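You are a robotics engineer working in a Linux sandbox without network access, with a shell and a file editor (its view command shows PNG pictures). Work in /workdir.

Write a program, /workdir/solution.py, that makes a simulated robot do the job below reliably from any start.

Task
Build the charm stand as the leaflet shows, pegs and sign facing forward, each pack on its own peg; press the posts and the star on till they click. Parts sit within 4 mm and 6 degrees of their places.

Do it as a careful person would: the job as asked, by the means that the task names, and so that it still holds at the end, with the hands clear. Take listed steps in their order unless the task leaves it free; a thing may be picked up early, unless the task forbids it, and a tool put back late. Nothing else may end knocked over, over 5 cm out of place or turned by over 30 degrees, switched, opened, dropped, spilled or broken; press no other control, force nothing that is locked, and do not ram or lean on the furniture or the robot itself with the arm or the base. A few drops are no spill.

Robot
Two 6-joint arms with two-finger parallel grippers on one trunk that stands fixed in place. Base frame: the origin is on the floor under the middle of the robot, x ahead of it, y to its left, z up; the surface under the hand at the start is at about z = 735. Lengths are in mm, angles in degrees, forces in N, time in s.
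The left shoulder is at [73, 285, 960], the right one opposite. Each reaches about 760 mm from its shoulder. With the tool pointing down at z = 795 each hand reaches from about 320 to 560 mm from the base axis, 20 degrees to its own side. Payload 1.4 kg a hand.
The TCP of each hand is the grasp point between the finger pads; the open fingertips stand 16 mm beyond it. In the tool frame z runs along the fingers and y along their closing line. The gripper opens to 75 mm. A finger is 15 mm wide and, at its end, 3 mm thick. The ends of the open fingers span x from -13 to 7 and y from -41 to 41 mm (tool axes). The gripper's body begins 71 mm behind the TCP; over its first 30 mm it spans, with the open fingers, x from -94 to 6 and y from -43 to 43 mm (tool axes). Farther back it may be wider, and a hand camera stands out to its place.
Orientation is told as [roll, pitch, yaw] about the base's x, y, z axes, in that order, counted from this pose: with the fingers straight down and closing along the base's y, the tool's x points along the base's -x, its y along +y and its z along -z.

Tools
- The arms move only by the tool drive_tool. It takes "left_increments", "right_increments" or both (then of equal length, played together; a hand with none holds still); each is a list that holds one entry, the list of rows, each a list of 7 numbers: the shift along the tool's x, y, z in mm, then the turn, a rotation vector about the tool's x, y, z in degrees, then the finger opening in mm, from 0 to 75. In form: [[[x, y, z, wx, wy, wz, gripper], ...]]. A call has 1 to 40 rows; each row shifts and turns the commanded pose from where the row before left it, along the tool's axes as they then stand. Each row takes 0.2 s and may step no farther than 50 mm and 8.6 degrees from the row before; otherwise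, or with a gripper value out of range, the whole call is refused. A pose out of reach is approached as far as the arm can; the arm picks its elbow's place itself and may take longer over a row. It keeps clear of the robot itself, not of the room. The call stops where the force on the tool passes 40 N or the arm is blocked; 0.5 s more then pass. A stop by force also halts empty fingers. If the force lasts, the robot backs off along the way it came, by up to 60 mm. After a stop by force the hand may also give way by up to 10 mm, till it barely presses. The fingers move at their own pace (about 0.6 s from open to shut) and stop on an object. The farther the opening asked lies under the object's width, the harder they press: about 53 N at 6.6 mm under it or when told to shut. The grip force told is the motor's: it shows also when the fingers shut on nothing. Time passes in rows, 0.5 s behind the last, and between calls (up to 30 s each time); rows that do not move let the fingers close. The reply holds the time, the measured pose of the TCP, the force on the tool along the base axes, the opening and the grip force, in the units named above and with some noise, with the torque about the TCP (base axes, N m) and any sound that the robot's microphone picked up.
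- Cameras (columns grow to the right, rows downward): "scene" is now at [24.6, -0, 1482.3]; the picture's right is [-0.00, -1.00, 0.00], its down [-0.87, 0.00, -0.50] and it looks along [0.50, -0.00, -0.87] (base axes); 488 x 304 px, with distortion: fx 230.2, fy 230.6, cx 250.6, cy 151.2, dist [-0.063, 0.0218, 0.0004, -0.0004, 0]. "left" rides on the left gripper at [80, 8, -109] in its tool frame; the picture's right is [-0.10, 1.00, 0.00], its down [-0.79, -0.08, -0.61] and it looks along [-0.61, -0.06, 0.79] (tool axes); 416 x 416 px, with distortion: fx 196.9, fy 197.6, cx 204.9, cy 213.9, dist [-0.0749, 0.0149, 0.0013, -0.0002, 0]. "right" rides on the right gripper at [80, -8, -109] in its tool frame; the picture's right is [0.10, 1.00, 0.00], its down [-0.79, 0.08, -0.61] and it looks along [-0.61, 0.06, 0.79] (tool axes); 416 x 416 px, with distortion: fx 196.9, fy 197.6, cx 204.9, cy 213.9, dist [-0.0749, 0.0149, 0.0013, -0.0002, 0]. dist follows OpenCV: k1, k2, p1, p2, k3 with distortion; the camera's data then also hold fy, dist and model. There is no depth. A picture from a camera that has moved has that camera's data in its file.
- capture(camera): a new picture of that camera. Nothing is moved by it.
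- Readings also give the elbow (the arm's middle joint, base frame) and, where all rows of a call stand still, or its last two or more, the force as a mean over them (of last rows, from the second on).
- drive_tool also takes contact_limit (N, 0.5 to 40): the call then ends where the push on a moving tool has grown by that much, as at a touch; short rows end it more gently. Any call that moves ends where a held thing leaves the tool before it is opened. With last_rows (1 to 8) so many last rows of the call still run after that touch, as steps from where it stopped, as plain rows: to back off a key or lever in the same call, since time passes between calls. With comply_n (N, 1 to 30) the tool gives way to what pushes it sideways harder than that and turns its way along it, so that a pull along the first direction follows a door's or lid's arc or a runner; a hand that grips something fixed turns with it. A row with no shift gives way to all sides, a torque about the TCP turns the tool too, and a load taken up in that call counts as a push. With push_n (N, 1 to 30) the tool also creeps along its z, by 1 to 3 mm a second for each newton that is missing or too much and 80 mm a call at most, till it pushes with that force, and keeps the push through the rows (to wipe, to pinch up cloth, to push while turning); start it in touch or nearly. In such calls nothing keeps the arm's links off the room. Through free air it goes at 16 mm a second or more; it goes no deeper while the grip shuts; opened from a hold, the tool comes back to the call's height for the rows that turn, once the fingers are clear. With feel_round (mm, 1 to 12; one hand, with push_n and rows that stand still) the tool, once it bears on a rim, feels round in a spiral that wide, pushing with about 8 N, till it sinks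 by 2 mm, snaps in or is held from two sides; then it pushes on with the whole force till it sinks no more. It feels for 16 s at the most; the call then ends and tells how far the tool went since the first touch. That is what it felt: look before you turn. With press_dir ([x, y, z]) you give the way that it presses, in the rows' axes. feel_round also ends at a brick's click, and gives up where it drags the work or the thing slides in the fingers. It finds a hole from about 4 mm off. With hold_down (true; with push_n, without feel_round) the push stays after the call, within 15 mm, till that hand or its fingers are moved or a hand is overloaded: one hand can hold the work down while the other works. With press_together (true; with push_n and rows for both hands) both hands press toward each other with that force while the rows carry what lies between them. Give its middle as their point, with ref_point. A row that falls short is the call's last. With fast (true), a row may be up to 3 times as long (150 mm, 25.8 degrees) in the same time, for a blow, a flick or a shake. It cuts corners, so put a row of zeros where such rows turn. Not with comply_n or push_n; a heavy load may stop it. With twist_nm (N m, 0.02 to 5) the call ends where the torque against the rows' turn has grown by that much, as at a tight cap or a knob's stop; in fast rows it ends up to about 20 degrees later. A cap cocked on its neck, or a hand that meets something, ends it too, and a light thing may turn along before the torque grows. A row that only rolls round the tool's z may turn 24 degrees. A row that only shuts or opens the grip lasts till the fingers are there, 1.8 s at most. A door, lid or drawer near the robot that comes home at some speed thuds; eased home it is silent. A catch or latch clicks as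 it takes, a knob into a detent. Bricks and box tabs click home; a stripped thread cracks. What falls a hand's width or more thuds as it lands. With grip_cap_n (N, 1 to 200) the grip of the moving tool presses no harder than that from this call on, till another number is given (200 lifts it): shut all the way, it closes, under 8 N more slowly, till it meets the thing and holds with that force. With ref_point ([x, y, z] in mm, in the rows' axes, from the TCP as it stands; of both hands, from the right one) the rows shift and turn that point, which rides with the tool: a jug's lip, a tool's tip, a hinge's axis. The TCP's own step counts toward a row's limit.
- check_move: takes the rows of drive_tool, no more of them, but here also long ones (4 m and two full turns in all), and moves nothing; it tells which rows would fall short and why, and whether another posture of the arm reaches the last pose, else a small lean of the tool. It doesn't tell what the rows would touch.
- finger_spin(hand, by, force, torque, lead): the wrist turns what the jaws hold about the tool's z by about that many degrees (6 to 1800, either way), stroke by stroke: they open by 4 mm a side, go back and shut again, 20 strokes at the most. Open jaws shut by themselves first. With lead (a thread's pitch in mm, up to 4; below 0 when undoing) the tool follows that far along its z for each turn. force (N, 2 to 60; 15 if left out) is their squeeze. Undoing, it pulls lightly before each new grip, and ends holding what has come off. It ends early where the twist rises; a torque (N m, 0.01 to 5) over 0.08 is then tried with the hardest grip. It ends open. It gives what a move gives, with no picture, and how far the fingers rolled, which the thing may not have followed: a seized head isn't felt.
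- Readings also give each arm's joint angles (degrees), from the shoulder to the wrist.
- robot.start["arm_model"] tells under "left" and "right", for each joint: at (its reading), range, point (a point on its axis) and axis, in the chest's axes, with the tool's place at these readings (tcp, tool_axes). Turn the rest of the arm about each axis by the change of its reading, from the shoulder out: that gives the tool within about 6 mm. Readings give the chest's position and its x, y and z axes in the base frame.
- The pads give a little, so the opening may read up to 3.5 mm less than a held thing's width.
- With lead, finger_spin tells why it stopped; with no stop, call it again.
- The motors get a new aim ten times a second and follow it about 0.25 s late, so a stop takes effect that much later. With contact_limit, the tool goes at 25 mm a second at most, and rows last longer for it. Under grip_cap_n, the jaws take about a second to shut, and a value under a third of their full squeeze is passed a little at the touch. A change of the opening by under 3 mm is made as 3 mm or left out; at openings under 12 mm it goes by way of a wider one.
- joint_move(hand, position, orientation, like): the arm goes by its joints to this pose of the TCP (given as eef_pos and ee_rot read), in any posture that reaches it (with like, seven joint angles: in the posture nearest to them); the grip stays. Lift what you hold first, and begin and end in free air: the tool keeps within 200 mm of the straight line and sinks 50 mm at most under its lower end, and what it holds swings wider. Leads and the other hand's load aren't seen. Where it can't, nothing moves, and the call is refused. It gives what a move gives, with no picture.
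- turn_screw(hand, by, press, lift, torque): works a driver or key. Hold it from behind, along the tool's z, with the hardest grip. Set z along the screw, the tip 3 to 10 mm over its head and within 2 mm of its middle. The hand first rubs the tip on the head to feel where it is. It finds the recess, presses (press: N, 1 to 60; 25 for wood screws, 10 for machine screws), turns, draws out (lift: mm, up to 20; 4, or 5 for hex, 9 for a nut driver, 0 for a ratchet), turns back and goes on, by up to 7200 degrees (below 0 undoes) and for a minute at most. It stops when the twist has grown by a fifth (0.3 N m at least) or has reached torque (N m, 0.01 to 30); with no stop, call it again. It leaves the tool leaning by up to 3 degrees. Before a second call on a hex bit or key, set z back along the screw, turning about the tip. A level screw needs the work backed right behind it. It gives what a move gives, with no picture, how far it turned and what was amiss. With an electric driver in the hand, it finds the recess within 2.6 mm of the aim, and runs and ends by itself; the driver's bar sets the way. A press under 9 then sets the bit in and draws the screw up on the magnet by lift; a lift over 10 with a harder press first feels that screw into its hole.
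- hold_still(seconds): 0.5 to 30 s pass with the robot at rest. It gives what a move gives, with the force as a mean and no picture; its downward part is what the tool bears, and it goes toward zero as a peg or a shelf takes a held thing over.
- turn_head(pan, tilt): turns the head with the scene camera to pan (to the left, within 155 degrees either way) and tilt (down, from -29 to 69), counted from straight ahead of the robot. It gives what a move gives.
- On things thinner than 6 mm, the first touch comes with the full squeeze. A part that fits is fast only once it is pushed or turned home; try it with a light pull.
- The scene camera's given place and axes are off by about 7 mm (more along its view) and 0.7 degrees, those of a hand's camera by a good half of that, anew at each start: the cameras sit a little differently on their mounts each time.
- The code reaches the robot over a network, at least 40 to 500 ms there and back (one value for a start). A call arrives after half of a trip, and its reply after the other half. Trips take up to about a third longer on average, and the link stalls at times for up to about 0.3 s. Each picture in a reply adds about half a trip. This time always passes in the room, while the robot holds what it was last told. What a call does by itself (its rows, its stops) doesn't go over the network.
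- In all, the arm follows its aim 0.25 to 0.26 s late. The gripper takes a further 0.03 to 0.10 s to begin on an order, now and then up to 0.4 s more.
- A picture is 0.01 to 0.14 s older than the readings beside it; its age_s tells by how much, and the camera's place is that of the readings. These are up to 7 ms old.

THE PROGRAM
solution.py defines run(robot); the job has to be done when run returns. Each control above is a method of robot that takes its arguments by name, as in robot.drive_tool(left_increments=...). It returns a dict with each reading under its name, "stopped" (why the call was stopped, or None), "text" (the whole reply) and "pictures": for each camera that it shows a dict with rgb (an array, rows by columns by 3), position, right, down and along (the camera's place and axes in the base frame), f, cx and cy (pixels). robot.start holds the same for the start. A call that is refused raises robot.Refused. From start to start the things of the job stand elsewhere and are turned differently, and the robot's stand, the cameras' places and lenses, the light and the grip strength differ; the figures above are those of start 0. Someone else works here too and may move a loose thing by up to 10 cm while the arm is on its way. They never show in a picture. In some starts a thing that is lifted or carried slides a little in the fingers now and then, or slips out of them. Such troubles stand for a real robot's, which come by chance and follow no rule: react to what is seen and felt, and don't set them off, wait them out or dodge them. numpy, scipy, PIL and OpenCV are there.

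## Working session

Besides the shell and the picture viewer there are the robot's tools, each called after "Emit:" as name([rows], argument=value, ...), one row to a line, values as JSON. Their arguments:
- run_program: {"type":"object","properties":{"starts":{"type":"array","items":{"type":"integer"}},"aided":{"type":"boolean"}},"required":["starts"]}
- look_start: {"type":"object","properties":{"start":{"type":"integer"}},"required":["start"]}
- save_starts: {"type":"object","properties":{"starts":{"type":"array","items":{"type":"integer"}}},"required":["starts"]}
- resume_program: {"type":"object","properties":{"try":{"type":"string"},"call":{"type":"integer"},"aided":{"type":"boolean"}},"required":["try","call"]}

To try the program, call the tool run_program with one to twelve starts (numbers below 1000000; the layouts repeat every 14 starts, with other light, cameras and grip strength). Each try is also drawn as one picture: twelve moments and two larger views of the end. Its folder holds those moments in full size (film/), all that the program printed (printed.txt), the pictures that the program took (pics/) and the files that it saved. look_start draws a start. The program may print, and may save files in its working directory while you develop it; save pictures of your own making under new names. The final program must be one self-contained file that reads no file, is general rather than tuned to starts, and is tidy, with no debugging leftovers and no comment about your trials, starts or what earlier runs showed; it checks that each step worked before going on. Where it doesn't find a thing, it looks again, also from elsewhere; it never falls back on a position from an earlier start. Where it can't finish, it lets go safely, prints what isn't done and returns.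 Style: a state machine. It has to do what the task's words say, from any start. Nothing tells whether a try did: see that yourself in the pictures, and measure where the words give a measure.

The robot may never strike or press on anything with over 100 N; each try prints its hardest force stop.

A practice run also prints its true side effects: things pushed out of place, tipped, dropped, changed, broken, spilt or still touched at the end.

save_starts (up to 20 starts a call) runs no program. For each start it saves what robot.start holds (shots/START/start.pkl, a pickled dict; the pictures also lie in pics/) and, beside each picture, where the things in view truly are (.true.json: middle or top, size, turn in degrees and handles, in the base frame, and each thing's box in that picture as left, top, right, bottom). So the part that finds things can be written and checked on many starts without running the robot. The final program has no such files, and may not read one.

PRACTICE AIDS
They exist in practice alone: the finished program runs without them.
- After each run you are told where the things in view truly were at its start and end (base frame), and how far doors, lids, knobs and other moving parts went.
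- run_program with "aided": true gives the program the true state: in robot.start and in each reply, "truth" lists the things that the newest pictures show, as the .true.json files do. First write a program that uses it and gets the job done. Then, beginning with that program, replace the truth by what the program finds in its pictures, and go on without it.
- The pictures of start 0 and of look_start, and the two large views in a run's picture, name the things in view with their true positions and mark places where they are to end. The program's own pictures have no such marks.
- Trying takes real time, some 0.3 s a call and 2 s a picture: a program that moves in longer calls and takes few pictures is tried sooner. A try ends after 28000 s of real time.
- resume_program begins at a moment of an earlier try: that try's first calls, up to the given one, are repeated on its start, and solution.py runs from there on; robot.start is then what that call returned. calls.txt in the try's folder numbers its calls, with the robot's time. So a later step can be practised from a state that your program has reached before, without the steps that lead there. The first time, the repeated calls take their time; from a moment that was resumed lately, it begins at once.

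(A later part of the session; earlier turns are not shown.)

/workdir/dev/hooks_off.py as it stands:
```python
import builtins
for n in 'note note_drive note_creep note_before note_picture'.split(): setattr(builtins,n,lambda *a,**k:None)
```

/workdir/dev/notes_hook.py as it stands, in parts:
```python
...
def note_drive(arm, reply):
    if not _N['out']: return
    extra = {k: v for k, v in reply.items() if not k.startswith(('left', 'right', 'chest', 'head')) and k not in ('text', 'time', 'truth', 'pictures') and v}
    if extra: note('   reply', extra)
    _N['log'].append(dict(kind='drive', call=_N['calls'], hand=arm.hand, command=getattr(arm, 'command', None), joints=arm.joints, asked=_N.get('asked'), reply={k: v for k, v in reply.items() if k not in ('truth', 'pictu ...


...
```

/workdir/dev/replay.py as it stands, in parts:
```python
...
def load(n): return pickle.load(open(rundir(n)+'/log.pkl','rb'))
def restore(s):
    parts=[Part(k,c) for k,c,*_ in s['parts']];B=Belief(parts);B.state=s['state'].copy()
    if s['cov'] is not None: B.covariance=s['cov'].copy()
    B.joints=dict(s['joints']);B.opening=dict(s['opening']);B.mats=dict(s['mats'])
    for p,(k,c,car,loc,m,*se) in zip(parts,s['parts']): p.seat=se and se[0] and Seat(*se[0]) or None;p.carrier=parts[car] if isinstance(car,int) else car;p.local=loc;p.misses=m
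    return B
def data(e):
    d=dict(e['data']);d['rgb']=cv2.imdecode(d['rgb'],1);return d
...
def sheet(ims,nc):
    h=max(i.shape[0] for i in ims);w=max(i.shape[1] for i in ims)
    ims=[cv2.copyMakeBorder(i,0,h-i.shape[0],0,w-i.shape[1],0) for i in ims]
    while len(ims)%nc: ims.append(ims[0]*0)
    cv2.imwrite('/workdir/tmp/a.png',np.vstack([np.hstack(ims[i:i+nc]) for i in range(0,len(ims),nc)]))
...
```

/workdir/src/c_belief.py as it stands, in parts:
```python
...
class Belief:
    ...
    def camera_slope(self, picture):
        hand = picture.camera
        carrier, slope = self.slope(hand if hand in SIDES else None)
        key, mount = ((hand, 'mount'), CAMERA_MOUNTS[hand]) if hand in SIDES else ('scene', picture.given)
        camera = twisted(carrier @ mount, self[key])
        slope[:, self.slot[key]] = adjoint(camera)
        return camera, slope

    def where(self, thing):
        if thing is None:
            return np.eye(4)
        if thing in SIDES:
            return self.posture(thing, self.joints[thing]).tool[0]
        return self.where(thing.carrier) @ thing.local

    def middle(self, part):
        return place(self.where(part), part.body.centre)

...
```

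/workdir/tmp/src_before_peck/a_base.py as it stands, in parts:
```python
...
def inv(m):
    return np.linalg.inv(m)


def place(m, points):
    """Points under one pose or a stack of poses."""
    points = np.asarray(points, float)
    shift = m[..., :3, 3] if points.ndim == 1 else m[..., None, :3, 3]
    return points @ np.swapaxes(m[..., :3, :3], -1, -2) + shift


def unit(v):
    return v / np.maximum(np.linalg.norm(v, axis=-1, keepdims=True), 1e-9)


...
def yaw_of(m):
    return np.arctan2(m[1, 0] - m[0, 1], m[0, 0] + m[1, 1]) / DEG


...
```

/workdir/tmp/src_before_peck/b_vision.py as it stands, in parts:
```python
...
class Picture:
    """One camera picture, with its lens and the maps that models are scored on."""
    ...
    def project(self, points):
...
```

```bash
cd /workdir; for s in 1 2 5; do echo == $s; grep -E "move|peck|SETBACK|LOST|rethink|reply|REFUSED|SLOW|slid|real" runs/019_start$s/out.txt | cut -c1-170 | sed 's/ open[0-9]* back\[[^]]*\]//g' | grep -v "'snap'}"; done
```

```text
== 1
0 0    reply {'arm_model': {'left': {'at': [50.92, 30.64, 0.0, 71.24, 77.68, 89.78, 50.47], 'range': [[-148.0, 173.0], [-88.0, 118.0], [0.0, 0.0], [2.0, 175.0], [-88.0, 8
0 0    reply {'arm_model': {'left': {'at': [50.92, 30.64, 0.0, 71.24, 77.68, 89.78, 50.47], 'range': [[-148.0, 173.0], [-88.0, 118.0], [0.0, 0.0], [2.0, 175.0], [-88.0, 8
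10 30 LOST red pack
27 69 move post post0@112 <right w22 at[ 505. -249.  780.] pitch22 yaw-83 c0.1> <right w22 at[446.   6. 798.] pitch22 yaw90 open42 back[  0. -15.
45 102 peck 0 0.48 6.00 [ 1.   1.1 14.5]
68 123 peck 1 -4.99 0.30 [-0.8  0.5  9. ]
81 138 move post post0@-112 <right w22 at[ 588. -381.  781.] pitch22 yaw-71 c0.1> <right w22 at[ 447. -217.  799.] pitch22 yaw90 open42 back[  0.
98 170 peck 0 0.90 8.20 [-0.   0.5 14.9]
107 179 peck 1 0.98 6.60 [ 0.1  0.8 15. ]
116 187 peck 2 0.90 8.80 [-0.5  0.2 14.9]
119 190 peck 3 1.26 3.70 [-0.5  0.3 15.3]
128 198 peck 4 -4.62 0.70 [-0.6 -0.8  9.4]
139 210 move rail rail0@0 <right w22 at[322. 172. 755.] pitch29 yaw110 c0.0> <right w22 at[ 447. -138.  839.] pitch30 yaw89 open42 back[ -0. -
165 246 peck 0 -4.84 0.30 [ 0.6 -0.  23.4  0.6 -0.  22.9]
165 246 STATE slide_on
171 252 slid [ 0.2 -0.1  1.8  0.1 -0.1  1. ] 0.50
174 255 move blue pack pack0@-66 <right w40 at[ 550. -439.  759.] pitch37 yaw17 c0.1> <right w40 at[ 410. -167.  794.] pitch37 yaw0 open60 bac
197 294 move red pack pack0@66 <right w40 at[ 463. -321.  770.] pitch30 yaw-17 c0.7> <right w40 at[410. -35. 805.] pitch29 yaw0 open60 back[-2
220 332 move yellow pack None <right w40 at[ 267. -226.  762.] pitch0 yaw3 c1.2> <right w40 at[ 268. -207.  762.] pitch0 yaw-59 open60 back[ 0.  
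238 363 move yellow pack pack0@0 <left w40 at[ 267. -205.  759.] pitch37 yaw-60 c0.1> <left w40 at[ 410. -100.  794.] pitch37 yaw0 open52 back[-2
264 410 move post post1@112 <right w22 at[ 597. -434.  780.] pitch22 yaw-15 c0.1> <right w22 at[445.   7. 879.] pitch22 yaw90 open42 back[ -0.
288 451 peck 0 -4.73 -0.90 [-0.3 -0.1  9.3]
301 466 move post post1@-112 <right w22 at[ 566. -284.  781.] pitch22 yaw-17 c0.2> <right w22 at[ 447. -216.  879.] pitch22 yaw90 open42 back[
328 505 peck 0 -5.05 1.20 [-0.4  0.2  9. ]
340 519 move rail rail1@0 <left w22 at[530. 230. 755.] pitch37 yaw-90 c0.2> <left w22 at[447. -61. 919.] pitch37 yaw-90 
361 556 peck 0 -3.63 2.10 [-1.  -0.2 24.  -1.4 -0.2 24.8]
361 556 STATE slide_on
369 563 slid [-1.4 -0.7 -0.7 -2.1 -0.7  1.7] 4.30
372 566 move purple pack pack1@0 <right w40 at[ 403. -378.  758.] pitch44 yaw5 c0.3> <right w40 at[410. -99. 873.] pitch45 yaw0 open60 back[-2
383 595    reply {'stopped': 'stopped in row 10 (right hand): the held thing left the tool; the commanded pose is now the measured one', 'heard': 'thud', 'stopped in row 
383 595 SETBACK the right arm was stopped: stopped in row 10 (right hand): the held thing left the tool; the commanded pose is now the measured one
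383 595 LOST purple pack
388 605 move green pack pack1@-66 <right w40 at[ 370. -506.  759.] pitch37 yaw-12 c0.1> <right w40 at[ 410. -167.  872.] pitch37 yaw0 open60 b
411 642 move pink pack None <right w18 at[ 293. -304.  769.] pitch22 yaw-85 c1.1> <right w18 at[ 297. -356.  769.] pitch22 yaw-50 open38 back[-10
432 677 move pink pack pack1@66 <right w40 at[ 296. -364.  758.] pitch44 yaw39 c0.3> <right w40 at[409. -35. 873.] pitch45 yaw0 open60 back[-2
456 724 real 578.52 cpu 109.24
== 2
0 0    reply {'arm_model': {'left': {'at': [43.33, 15.67, 0.0, 83.33, 80.64, 90.46, 42.74], 'range': [[-148.0, 173.0], [-88.0, 118.0], [0.0, 0.0], [2.0, 175.0], [-88.0, 8
0 0    reply {'arm_model': {'left': {'at': [43.33, 15.67, 0.0, 83.33, 80.64, 90.46, 42.74], 'range': [[-148.0, 173.0], [-88.0, 118.0], [0.0, 0.0], [2.0, 175.0], [-88.0, 8
23 62 move post post0@112 <right w22 at[ 507. -122.  779.] pitch37 yaw-1 c0.4> <right w22 at[460.  94. 797.] pitch37 yaw89 open42 back[ -0. -2
53 106 peck 0 -5.81 -0.90 [0.2 0.4 8.2]
66 122 move post post0@-112 <right w22 at[ 441. -325.  781.] pitch22 yaw93 c0.1> <right w22 at[ 458. -129.  798.] pitch22 yaw89 open42 back[ -
91 160 peck 0 -4.72 1.20 [ 0.6 -0.5  9.3]
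103 175 move rail rail0@0 <left w22 at[524. 255. 755.] pitch29 yaw-93 c0.0> <left w22 at[458. -40. 839.] pitch29 yaw-90 
133 222 peck 0 -4.75 0.70 [-0.4 -0.5 23.2 -0.8 -0.5 23.3]
133 222 STATE slide_on
140 229 slid [-0.9 -0.1  0.9 -1.1 -0.1  1. ] 1.00
143 232 move blue pack pack0@-66 <right w40 at[ 574. -363.  770.] pitch29 yaw-35 c1.4> <right w40 at[421. -77. 805.] pitch29 yaw0 open60 back[-20
172 286 move yellow pack None <right w40 at[ 316. -220.  761.] pitch14 yaw-7 c0.7> <right w40 at[ 298. -214.  761.] pitch14 yaw60 open60 back[
192 324 move yellow pack pack0@0 <right w40 at[ 297. -215.  759.] pitch37 yaw60 c0.1> <right w40 at[422. -11. 794.] pitch37 yaw0 open52 back[-
223 375 move red pack None <right w40 at[ 496. -186.  779.] pitch7 yaw5 c1.7> <right w40 at[ 448. -364.  779.] pitch7 yaw59 open60 back[-3. -5. 5
225 384 move red pack None <right w40 at[ 495. -185.  761.] pitch7 yaw-2 c1.6> <right w40 at[ 448. -357.  762.] pitch7 yaw-59 open60 back[-3.  5.
244 418 move red pack pack0@66 <right w40 at[ 447. -355.  759.] pitch37 yaw-59 c0.1> <right w40 at[423.  55. 794.] pitch37 yaw0 open52 back[-2
271 464 move post post1@112 <right w22 at[ 547. -292.  779.] pitch37 yaw2 c0.4> <right w22 at[460.  95. 877.] pitch37 yaw89 open42 back[ -0. -
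293 501 peck 0 -4.58 -0.20 [ 0.  -0.5  9.4]
305 517 move post post1@-112 <right w22 at[ 615. -286.  780.] pitch30 yaw1 c0.2> <right w22 at[ 459. -129.  878.] pitch29 yaw89 open42 back[ -
307 522 move post post1@-112 <right w22 at[ 614. -287.  780.] pitch30 yaw9 c0.2> <right w22 at[ 459. -129.  878.] pitch29 yaw89 open42 back[ -
338 564 peck 0 -4.50 -1.10 [0.4 0.1 9.5]
350 579 move rail rail1@0 <left w22 at[372. 263. 755.] pitch29 yaw-107 c1.4> <left w22 at[459. -41. 919.] pitch29 yaw-90
374 621 peck 0 -0.48 4.10 [ 0.8 -0.3 25.8  1.1 -0.3 29.2]
427 683 peck 1 -4.94 0.00 [-0.1  0.4 23.1  0.3  0.4 23. ]
427 683 STATE slide_on
435 691 slid [-1.   0.3  0.9 -1.2  0.3  1.4] 0.80
438 695 move purple pack pack1@0 <right w40 at[ 348. -326.  759.] pitch37 yaw-14 c0.1> <right w40 at[423. -11. 874.] pitch37 yaw0 open60 back[-24
461 741 move pink pack pack1@66 <right w40 at[ 457. -204.  759.] pitch37 yaw-2 c0.4> <right w40 at[424.  55. 874.] pitch37 yaw0 open52 back[-2
485 787 move green pack pack1@-66 <right w40 at[ 496. -259.  759.] pitch37 yaw2 c0.1> <right w40 at[421. -77. 873.] pitch37 yaw0 open52 back[-
514 836 move sign sign1@0 <left w20 at[584. 259. 759.] pitch29 yaw-84 c0.0> <left w20 at[459.  -6. 937.] pitch29 yaw-90 
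533 872 peck 0 -5.07 -1.30 [-1.4  1.3  9.2  0.2  1.3  8.7]
533 872 STATE slide_on
538 877 slid [-1.6  1.2  2.3  0.3  1.1  1. ] 5.50
541 880 move star None <right w8 at[ 547. -174.  767.] pitch29 yaw60 c0.0> <right w8 at[ 536. -237.  767.] pitch29 yaw-30 open28 back[-17.  10
565 925 move star star1@0 <right w32.4 at[ 539. -244.  763.] pitch29 yaw60 c0.5> <right w32.4 at[453. -12. 978.] pitch30 yaw0 open52 back[-20.
597 973 SLOWJUMP 3.60 time: 976.8
597 977 peck 0 0.91 4.40 [ 1.6 -0.1  8.9]
646 1027 SLOWJUMP 3.40 time: 1030.7
646 1031 peck 1 -0.29 3.90 [0.2 1.  7.7]
684 1070 SLOWJUMP 3.40 time: 1073.4
684 1073 peck 2 0.53 5.70 [1.  0.7 8.5]
700 1088 SLOWJUMP 3.30 time: 1091.4
701 1092 peck 3 -0.64 4.20 [2.  1.  7.4]
713 1103 SLOWJUMP 3.60 time: 1106.3
714 1107 peck 4 -3.63 0.30 [-0.1  0.6  4.4]
730 1140 real 942.59 cpu 164.27
== 5
0 0    reply {'arm_model': {'left': {'at': [45.12, 19.45, 0.0, 77.2, 82.85, 89.48, 44.61], 'range': [[-148.0, 173.0], [-88.0, 118.0], [0.0, 0.0], [2.0, 175.0], [-88.0, 88
0 0    reply {'arm_model': {'left': {'at': [45.12, 19.45, 0.0, 77.2, 82.85, 89.48, 44.61], 'range': [[-148.0, 173.0], [-88.0, 118.0], [0.0, 0.0], [2.0, 175.0], [-88.0, 88
23 59 move post post0@112 <right w22 at[ 585. -406.  794.] pitch30 yaw28 c0.7> <right w22 at[512.  60. 812.] pitch29 yaw0 open42 back[-20.  -0
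40 85 peck 0 -4.12 0.20 [-0.1  0.1  9.9]
53 99 move post post0@-112 <right w22 at[ 629. -288.  781.] pitch22 yaw39 c1.3> <right w22 at[ 517. -169.  798.] pitch22 yaw89 open42 back[  0
72 130 peck 0 -4.46 -0.30 [0.2 0.5 9.5]
84 143 move rail rail0@0 <right w22 at[378. 214. 755.] pitch30 yaw61 c0.4> <right w22 at[517. -90. 839.] pitch30 yaw89 open42 back[ -0. -20.  
132 199 peck 0 -4.38 0.50 [ 0.3 -0.1 23.4  0.5 -0.1 23.8]
132 199 STATE slide_on
139 204 slid [ 0.5 -0.9  0.8  0.5 -0.9  1.1] 0.70
142 207 move yellow pack pack0@0 <right w40 at[ 341. -199.  759.] pitch37 yaw15 c0.1> <right w40 at[480. -53. 794.] pitch37 yaw0 open60 back[-24.
169 244 move red pack pack0@66 <right w40 at[ 494. -266.  759.] pitch37 yaw-20 c0.1> <right w40 at[480.  13. 794.] pitch37 yaw0 open52 back[-2
193 281 move blue pack pack0@-66 <right w40 at[ 576. -293.  769.] pitch37 yaw-27 c0.6> <right w40 at[ 479. -117.  803.] pitch37 yaw0 open52 ba
221 320 move post post1@112 <right w22 at[ 716. -194.  778.] pitch45 yaw-12 c1.6> <right w22 at[516.  53. 877.] pitch45 yaw90 open42 back[  0. -2
262 367 peck 0 -3.93 0.40 [ 0.3  0.6 10.1]
274 381 move post post1@-112 <right w22 at[ 737. -279.  778.] pitch52 yaw-9 c0.9> <right w22 at[ 518. -171.  876.] pitch52 yaw90 open42 back[ 
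293 411 peck 0 -3.52 0.20 [ 0.1  0.3 10.5]
306 425 move rail None <left w22 at[578. 199. 755.] pitch29 yaw-93 c0.9> <left w22 at[410. 184. 755.] pitch29 yaw-109 c0
326 461 move rail rail1@0 <right w22 at[406. 175. 755.] pitch29 yaw69 c0.0> <right w22 at[517. -92. 919.] pitch30 yaw89 open42 back[ -0. -20. 
358 510 peck 0 -4.41 -1.30 [-0.2  0.2 23.6  0.5  0.2 23.6]
358 510 STATE slide_on
365 515 slid [0.1 0.2 1.4 0.4 0.2 1.3] -1.10
368 519 move pink pack pack1@66 <right w40 at[ 381. -335.  759.] pitch37 yaw-39 c0.1> <right w40 at[482.  14. 874.] pitch37 yaw0 open60 back[-
392 558 move green pack pack1@-66 <right w40 at[ 448. -396.  758.] pitch44 yaw5 c0.3> <right w40 at[ 479. -118.  873.] pitch45 yaw0 open60 bac
431 610 move purple pack pack1@0 <right w40 at[ 536. -382.  759.] pitch37 yaw4 c0.1> <right w40 at[480. -52. 874.] pitch37 yaw0 open52 back[-2
455 647 move sign sign1@0 <left w5.4 at[649. 205. 788.] pitch52 yaw-2 c3.1> <left w5.4 at[508. -53. 966.] pitch52 yaw0 open25 back[-32.   0.  
481 687 peck 0 -4.76 0.90 [ 0.5 -0.   8.8  0.5 -0.   9.7]
481 687 STATE slide_on
485 690 slid [ 0.2 -0.4  0.6  0.1 -0.4  2.2] 0.90
488 693 move star star1@0 <right w8 at[ 593. -198.  766.] pitch44 yaw73 c0.5> <right w8 at[515. -59. 981.] pitch45 yaw89 open28 back[ -0. -28.
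533 753 peck 0 -4.80 0.30 [0.3 0.2 3.2]
550 782 real 652.86 cpu 117.16
```

```bash
cd /workdir && sed -i "s/and k not in ('text', 'time', 'truth', 'pictures') and v}/and k not in ('text', 'time', 'truth', 'pictures', 'arm_model') and not k.startswith('stopped ') and v}/" dev/notes_hook.py && awk '$1>=372 && $1<=390' runs/019_start1/out.txt | cut -c1-200; python3 - <<'EOF'
import sys;sys.path.insert(0,'/workdir/dev')
from replay import *
for r,a,b in (('19:1',378,384),):
  for e in load(r):
    if e['kind']=='drive' and a<=e['call']<=b:
        h=e['hand'];p=e['reply'];print(e['call'],p['time'],p[h+'_eef_pos'],p[h+'_gripper_width'],p[h+'_grip_force'],len(list(e['asked'][1].values())[0][0]) if e['asked'][0]=='drive_tool' else '')
EOF
grep -h closed runs/019*/out.txt | awk '{printf "%s ", $4}'
```

```text
372 566   pic left *foot:89/99/44 *rail:80/95/94
372 566 sits rail 0.81 [0.1 0.1 0. ] [ 0.4 -1.4  0.1]
372 566 STATE choose
372 566 STATE plan
372 566 move purple pack pack1@0 <right w40 at[ 403. -378.  758.] pitch44 yaw5 open60 back[-28.  -2.  43.] c0.3> <right w40 at[410. -99. 873.] pitch45 yaw0 open60 back[-28.  -0.  43.] c0.3>
372 566 STATE reach
375 577   pic right foot:91/99/26 *purp:94/99/100
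377 581   pic right foot:82/91/23 *purp:96/100/100
377 581 STATE grasp
377 581    run 52.30 [1.3 0.3 0.9] [ 0.5 -0.8  0.1] 1.50
378 584    run 8.22 [ 1.5 -2.3  0.9] [-0.2  0.  -0.8] 1.90
380 586    run 0.11 [0.3 0.6 0.2] [-0.3 -0.1 -0.7] 1.00
381 588 closed 39.00
382 590 STATE carry
383 595    reply {'stopped': 'stopped in row 10 (right hand): the held thing left the tool; the commanded pose is now the measured one', 'heard': 'thud', 'stopped in row 10 (right hand)': 'the held th
383 595 SETBACK the right arm was stopped: stopped in row 10 (right hand): the held thing left the tool; the commanded pose is now the measured one
383 595 STATE recover
383 595 LOST purple pack
384 596 STATE survey
386 600   pic scene *foot:80/99/98
386 600 seek purple pack (0.73 0.83 1.00) [ 393.8 -264.3  744. ]/13
386 600 STATE search
388 605   pic right foot:96/99/63
388 605 seek purple pack (0.87 1.00 1.00) [ 392.8 -265.8  744. ]/-168
388 605 STATE plan
388 605 move green pack pack1@-66 <right w40 at[ 370. -506.  759.] pitch37 yaw-12 open60 back[-24.   5.  47.] c0.1> <right w40 at[ 410. -167.  872.] pitch37 yaw0 open60 back[-24.  -0.  47.] c0.9>
388 605 STATE reach
390 610   pic right foot:89/100/19 *gree:95/99/100
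378 584.0 [402.8, -381.9, 777.3] 60.0 0.1 8
379 585.0 [406.9, -384.8, 778.8] 60.0 0.1 2
380 585.9 [408.4, -384.5, 771.1] 60.0 0.0 
381 588.0 [410.3, -384.5, 771.7] 39.0 17.9 2
382 589.8 [411.8, -385.9, 800.7] 39.0 17.5 6
383 594.7 [367.6, -213.0, 889.9] 0.0 1.7 18
384 596.2 [367.8, -212.7, 890.3] 59.7 0.1 2
21.30 21.00 21.00 39.00 39.00 39.00 39.00 21.30 21.00 21.00 39.00 39.00 17.40 39.00 21.20 21.20 20.70 39.10 39.10 39.10 39.10 39.10 21.20 21.20 21.20 39.10 39.10 39.10 19.60 7.40 30.80 21.20 21.20 20.90 39.20 39.20 38.90 21.20 21.20 20.90 20.90 39.20 39.20 39.20 4.70 7.60 
```

```bash
cd /workdir && python3 dev/replay.py 19:1 "[376,385,386,387,388]" 1.6 3 "(0,0,416,416)"
```

```text
(no output)
```

View /workdir/tmp/a.png

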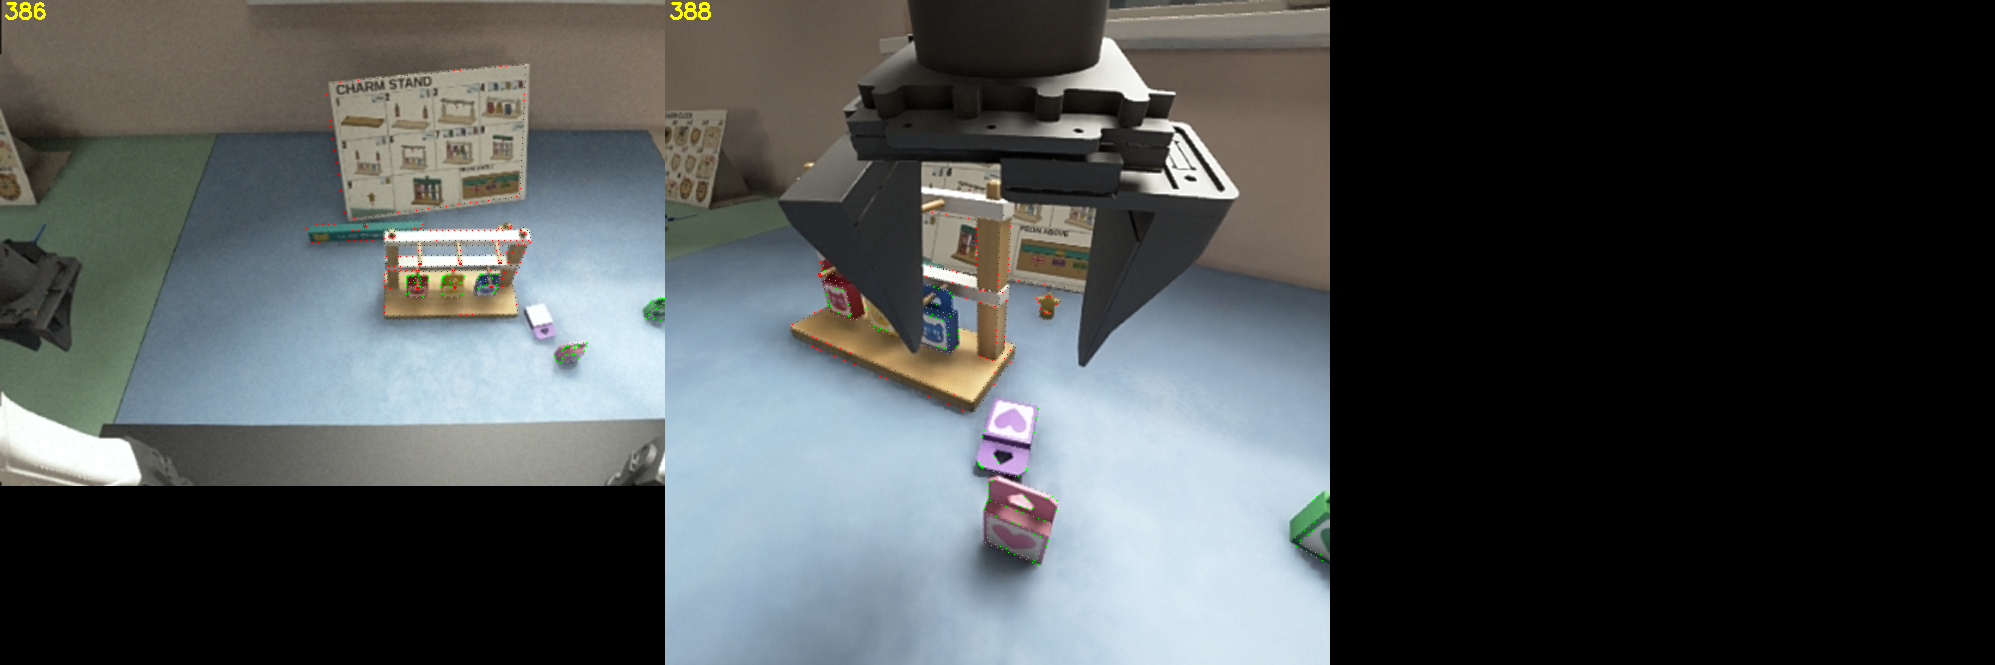

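```bash
cd /workdir && grep -E "seek star|jump star|LOST" runs/019_start2/out.txt | cut -c1-150; python3 - <<'EOF'
import sys;sys.path.insert(0,'/workdir/dev')
from replay import *
L=[e for e in load('19:2') if e['kind']=='pic']
last=None
for e in L:
    s=[p for p in e['after']['parts'] if p[0]=='star'][0]
    if s[3] is not None and s[2] is None:
        y=round(yaw_of(s[3]))
        if last is None or abs(y-last)>3: print(e['call'],e['camera'],y,end='; ');last=y
print()
# pictures that see the back of a pack, the sign or the star
out=[]
for r in ('19:1','19:2','19:5','13:7'):
  for e in load(r):
    if e['kind']!='pic' or e['camera']=='scene': continue
    B=restore(e['after']);d=data(e);pic=Picture(d);pic.camera=e['camera'];cam=B.camera_slope(pic)[0]
    for p,f in zip(B.parts,e['fits']):
        if p.local is None or not f or f[2]<.8 or f[0]<.6 or p.kind not in('pack','sign','star'): continue
        v=place(inv(B.where(p)),cam[:3,3])-p.body.centre;u=unit(v)
        c=pic.project(place(inv(cam),B.middle(p)))
        out.append((p.kind,u[0],np.linalg.norm(v),r,e['call'],p.colour,c,d['rgb']))
ims=[]
for kind,n in (('pack',6),('sign',3),('star',3)):
    o=sorted([x for x in out if x[0]==kind],key=lambda x:-x[1]+x[2]/1000)[:n]
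    for k,u,dist,r,c,col,px,rgb in o:
        w=int(200*(45 if k!='sign' else 130)/dist)
        im=cv2.getRectSubPix(np.ascontiguousarray(rgb[:,:,::-1]),(2*w,2*w),tuple(map(float,px)))[::-1,::-1]
        im=cv2.resize(im,(220,220),interpolation=cv2.INTER_CUBIC);cv2.putText(im,'%s %d %.2f'%(r,c,u),(2,14),0,.5,(0,255,255),1);ims.append(im)
sheet(ims,6)
EOF
```

```text
6 10 seek star (0.76 0.87 1.00) [ 553.9 -170.5  735. ]/60
85 153    jump star [-0.1  0.  -0. ] [ 0.   0.  12.6] 0.48 0.50
123 210    jump star [ 0.2  0.9 -0. ] [ 0.   0.  14.4] 0.54 0.61
226 384    jump star [ 2.7  4.6 -0. ] [ 0.  -0.   0.5] 0.55 0.61
273 470    jump star [-3.  -4.9 -0. ] [-0.  -0.  10.5] 0.44 0.73
307 522    jump star [ 0.9  0.5 -0. ] [-0.  -0.  21.3] 0.54 0.67
310 527    jump star [-1.2  0.2 -0. ] [ 0.  -0.  28.1] 0.59 0.84
6 scene 60; 85 right 72; 123 left 86; 226 right 90; 273 right 100; 307 right 122; 310 right 150; 565 right 61; 
```

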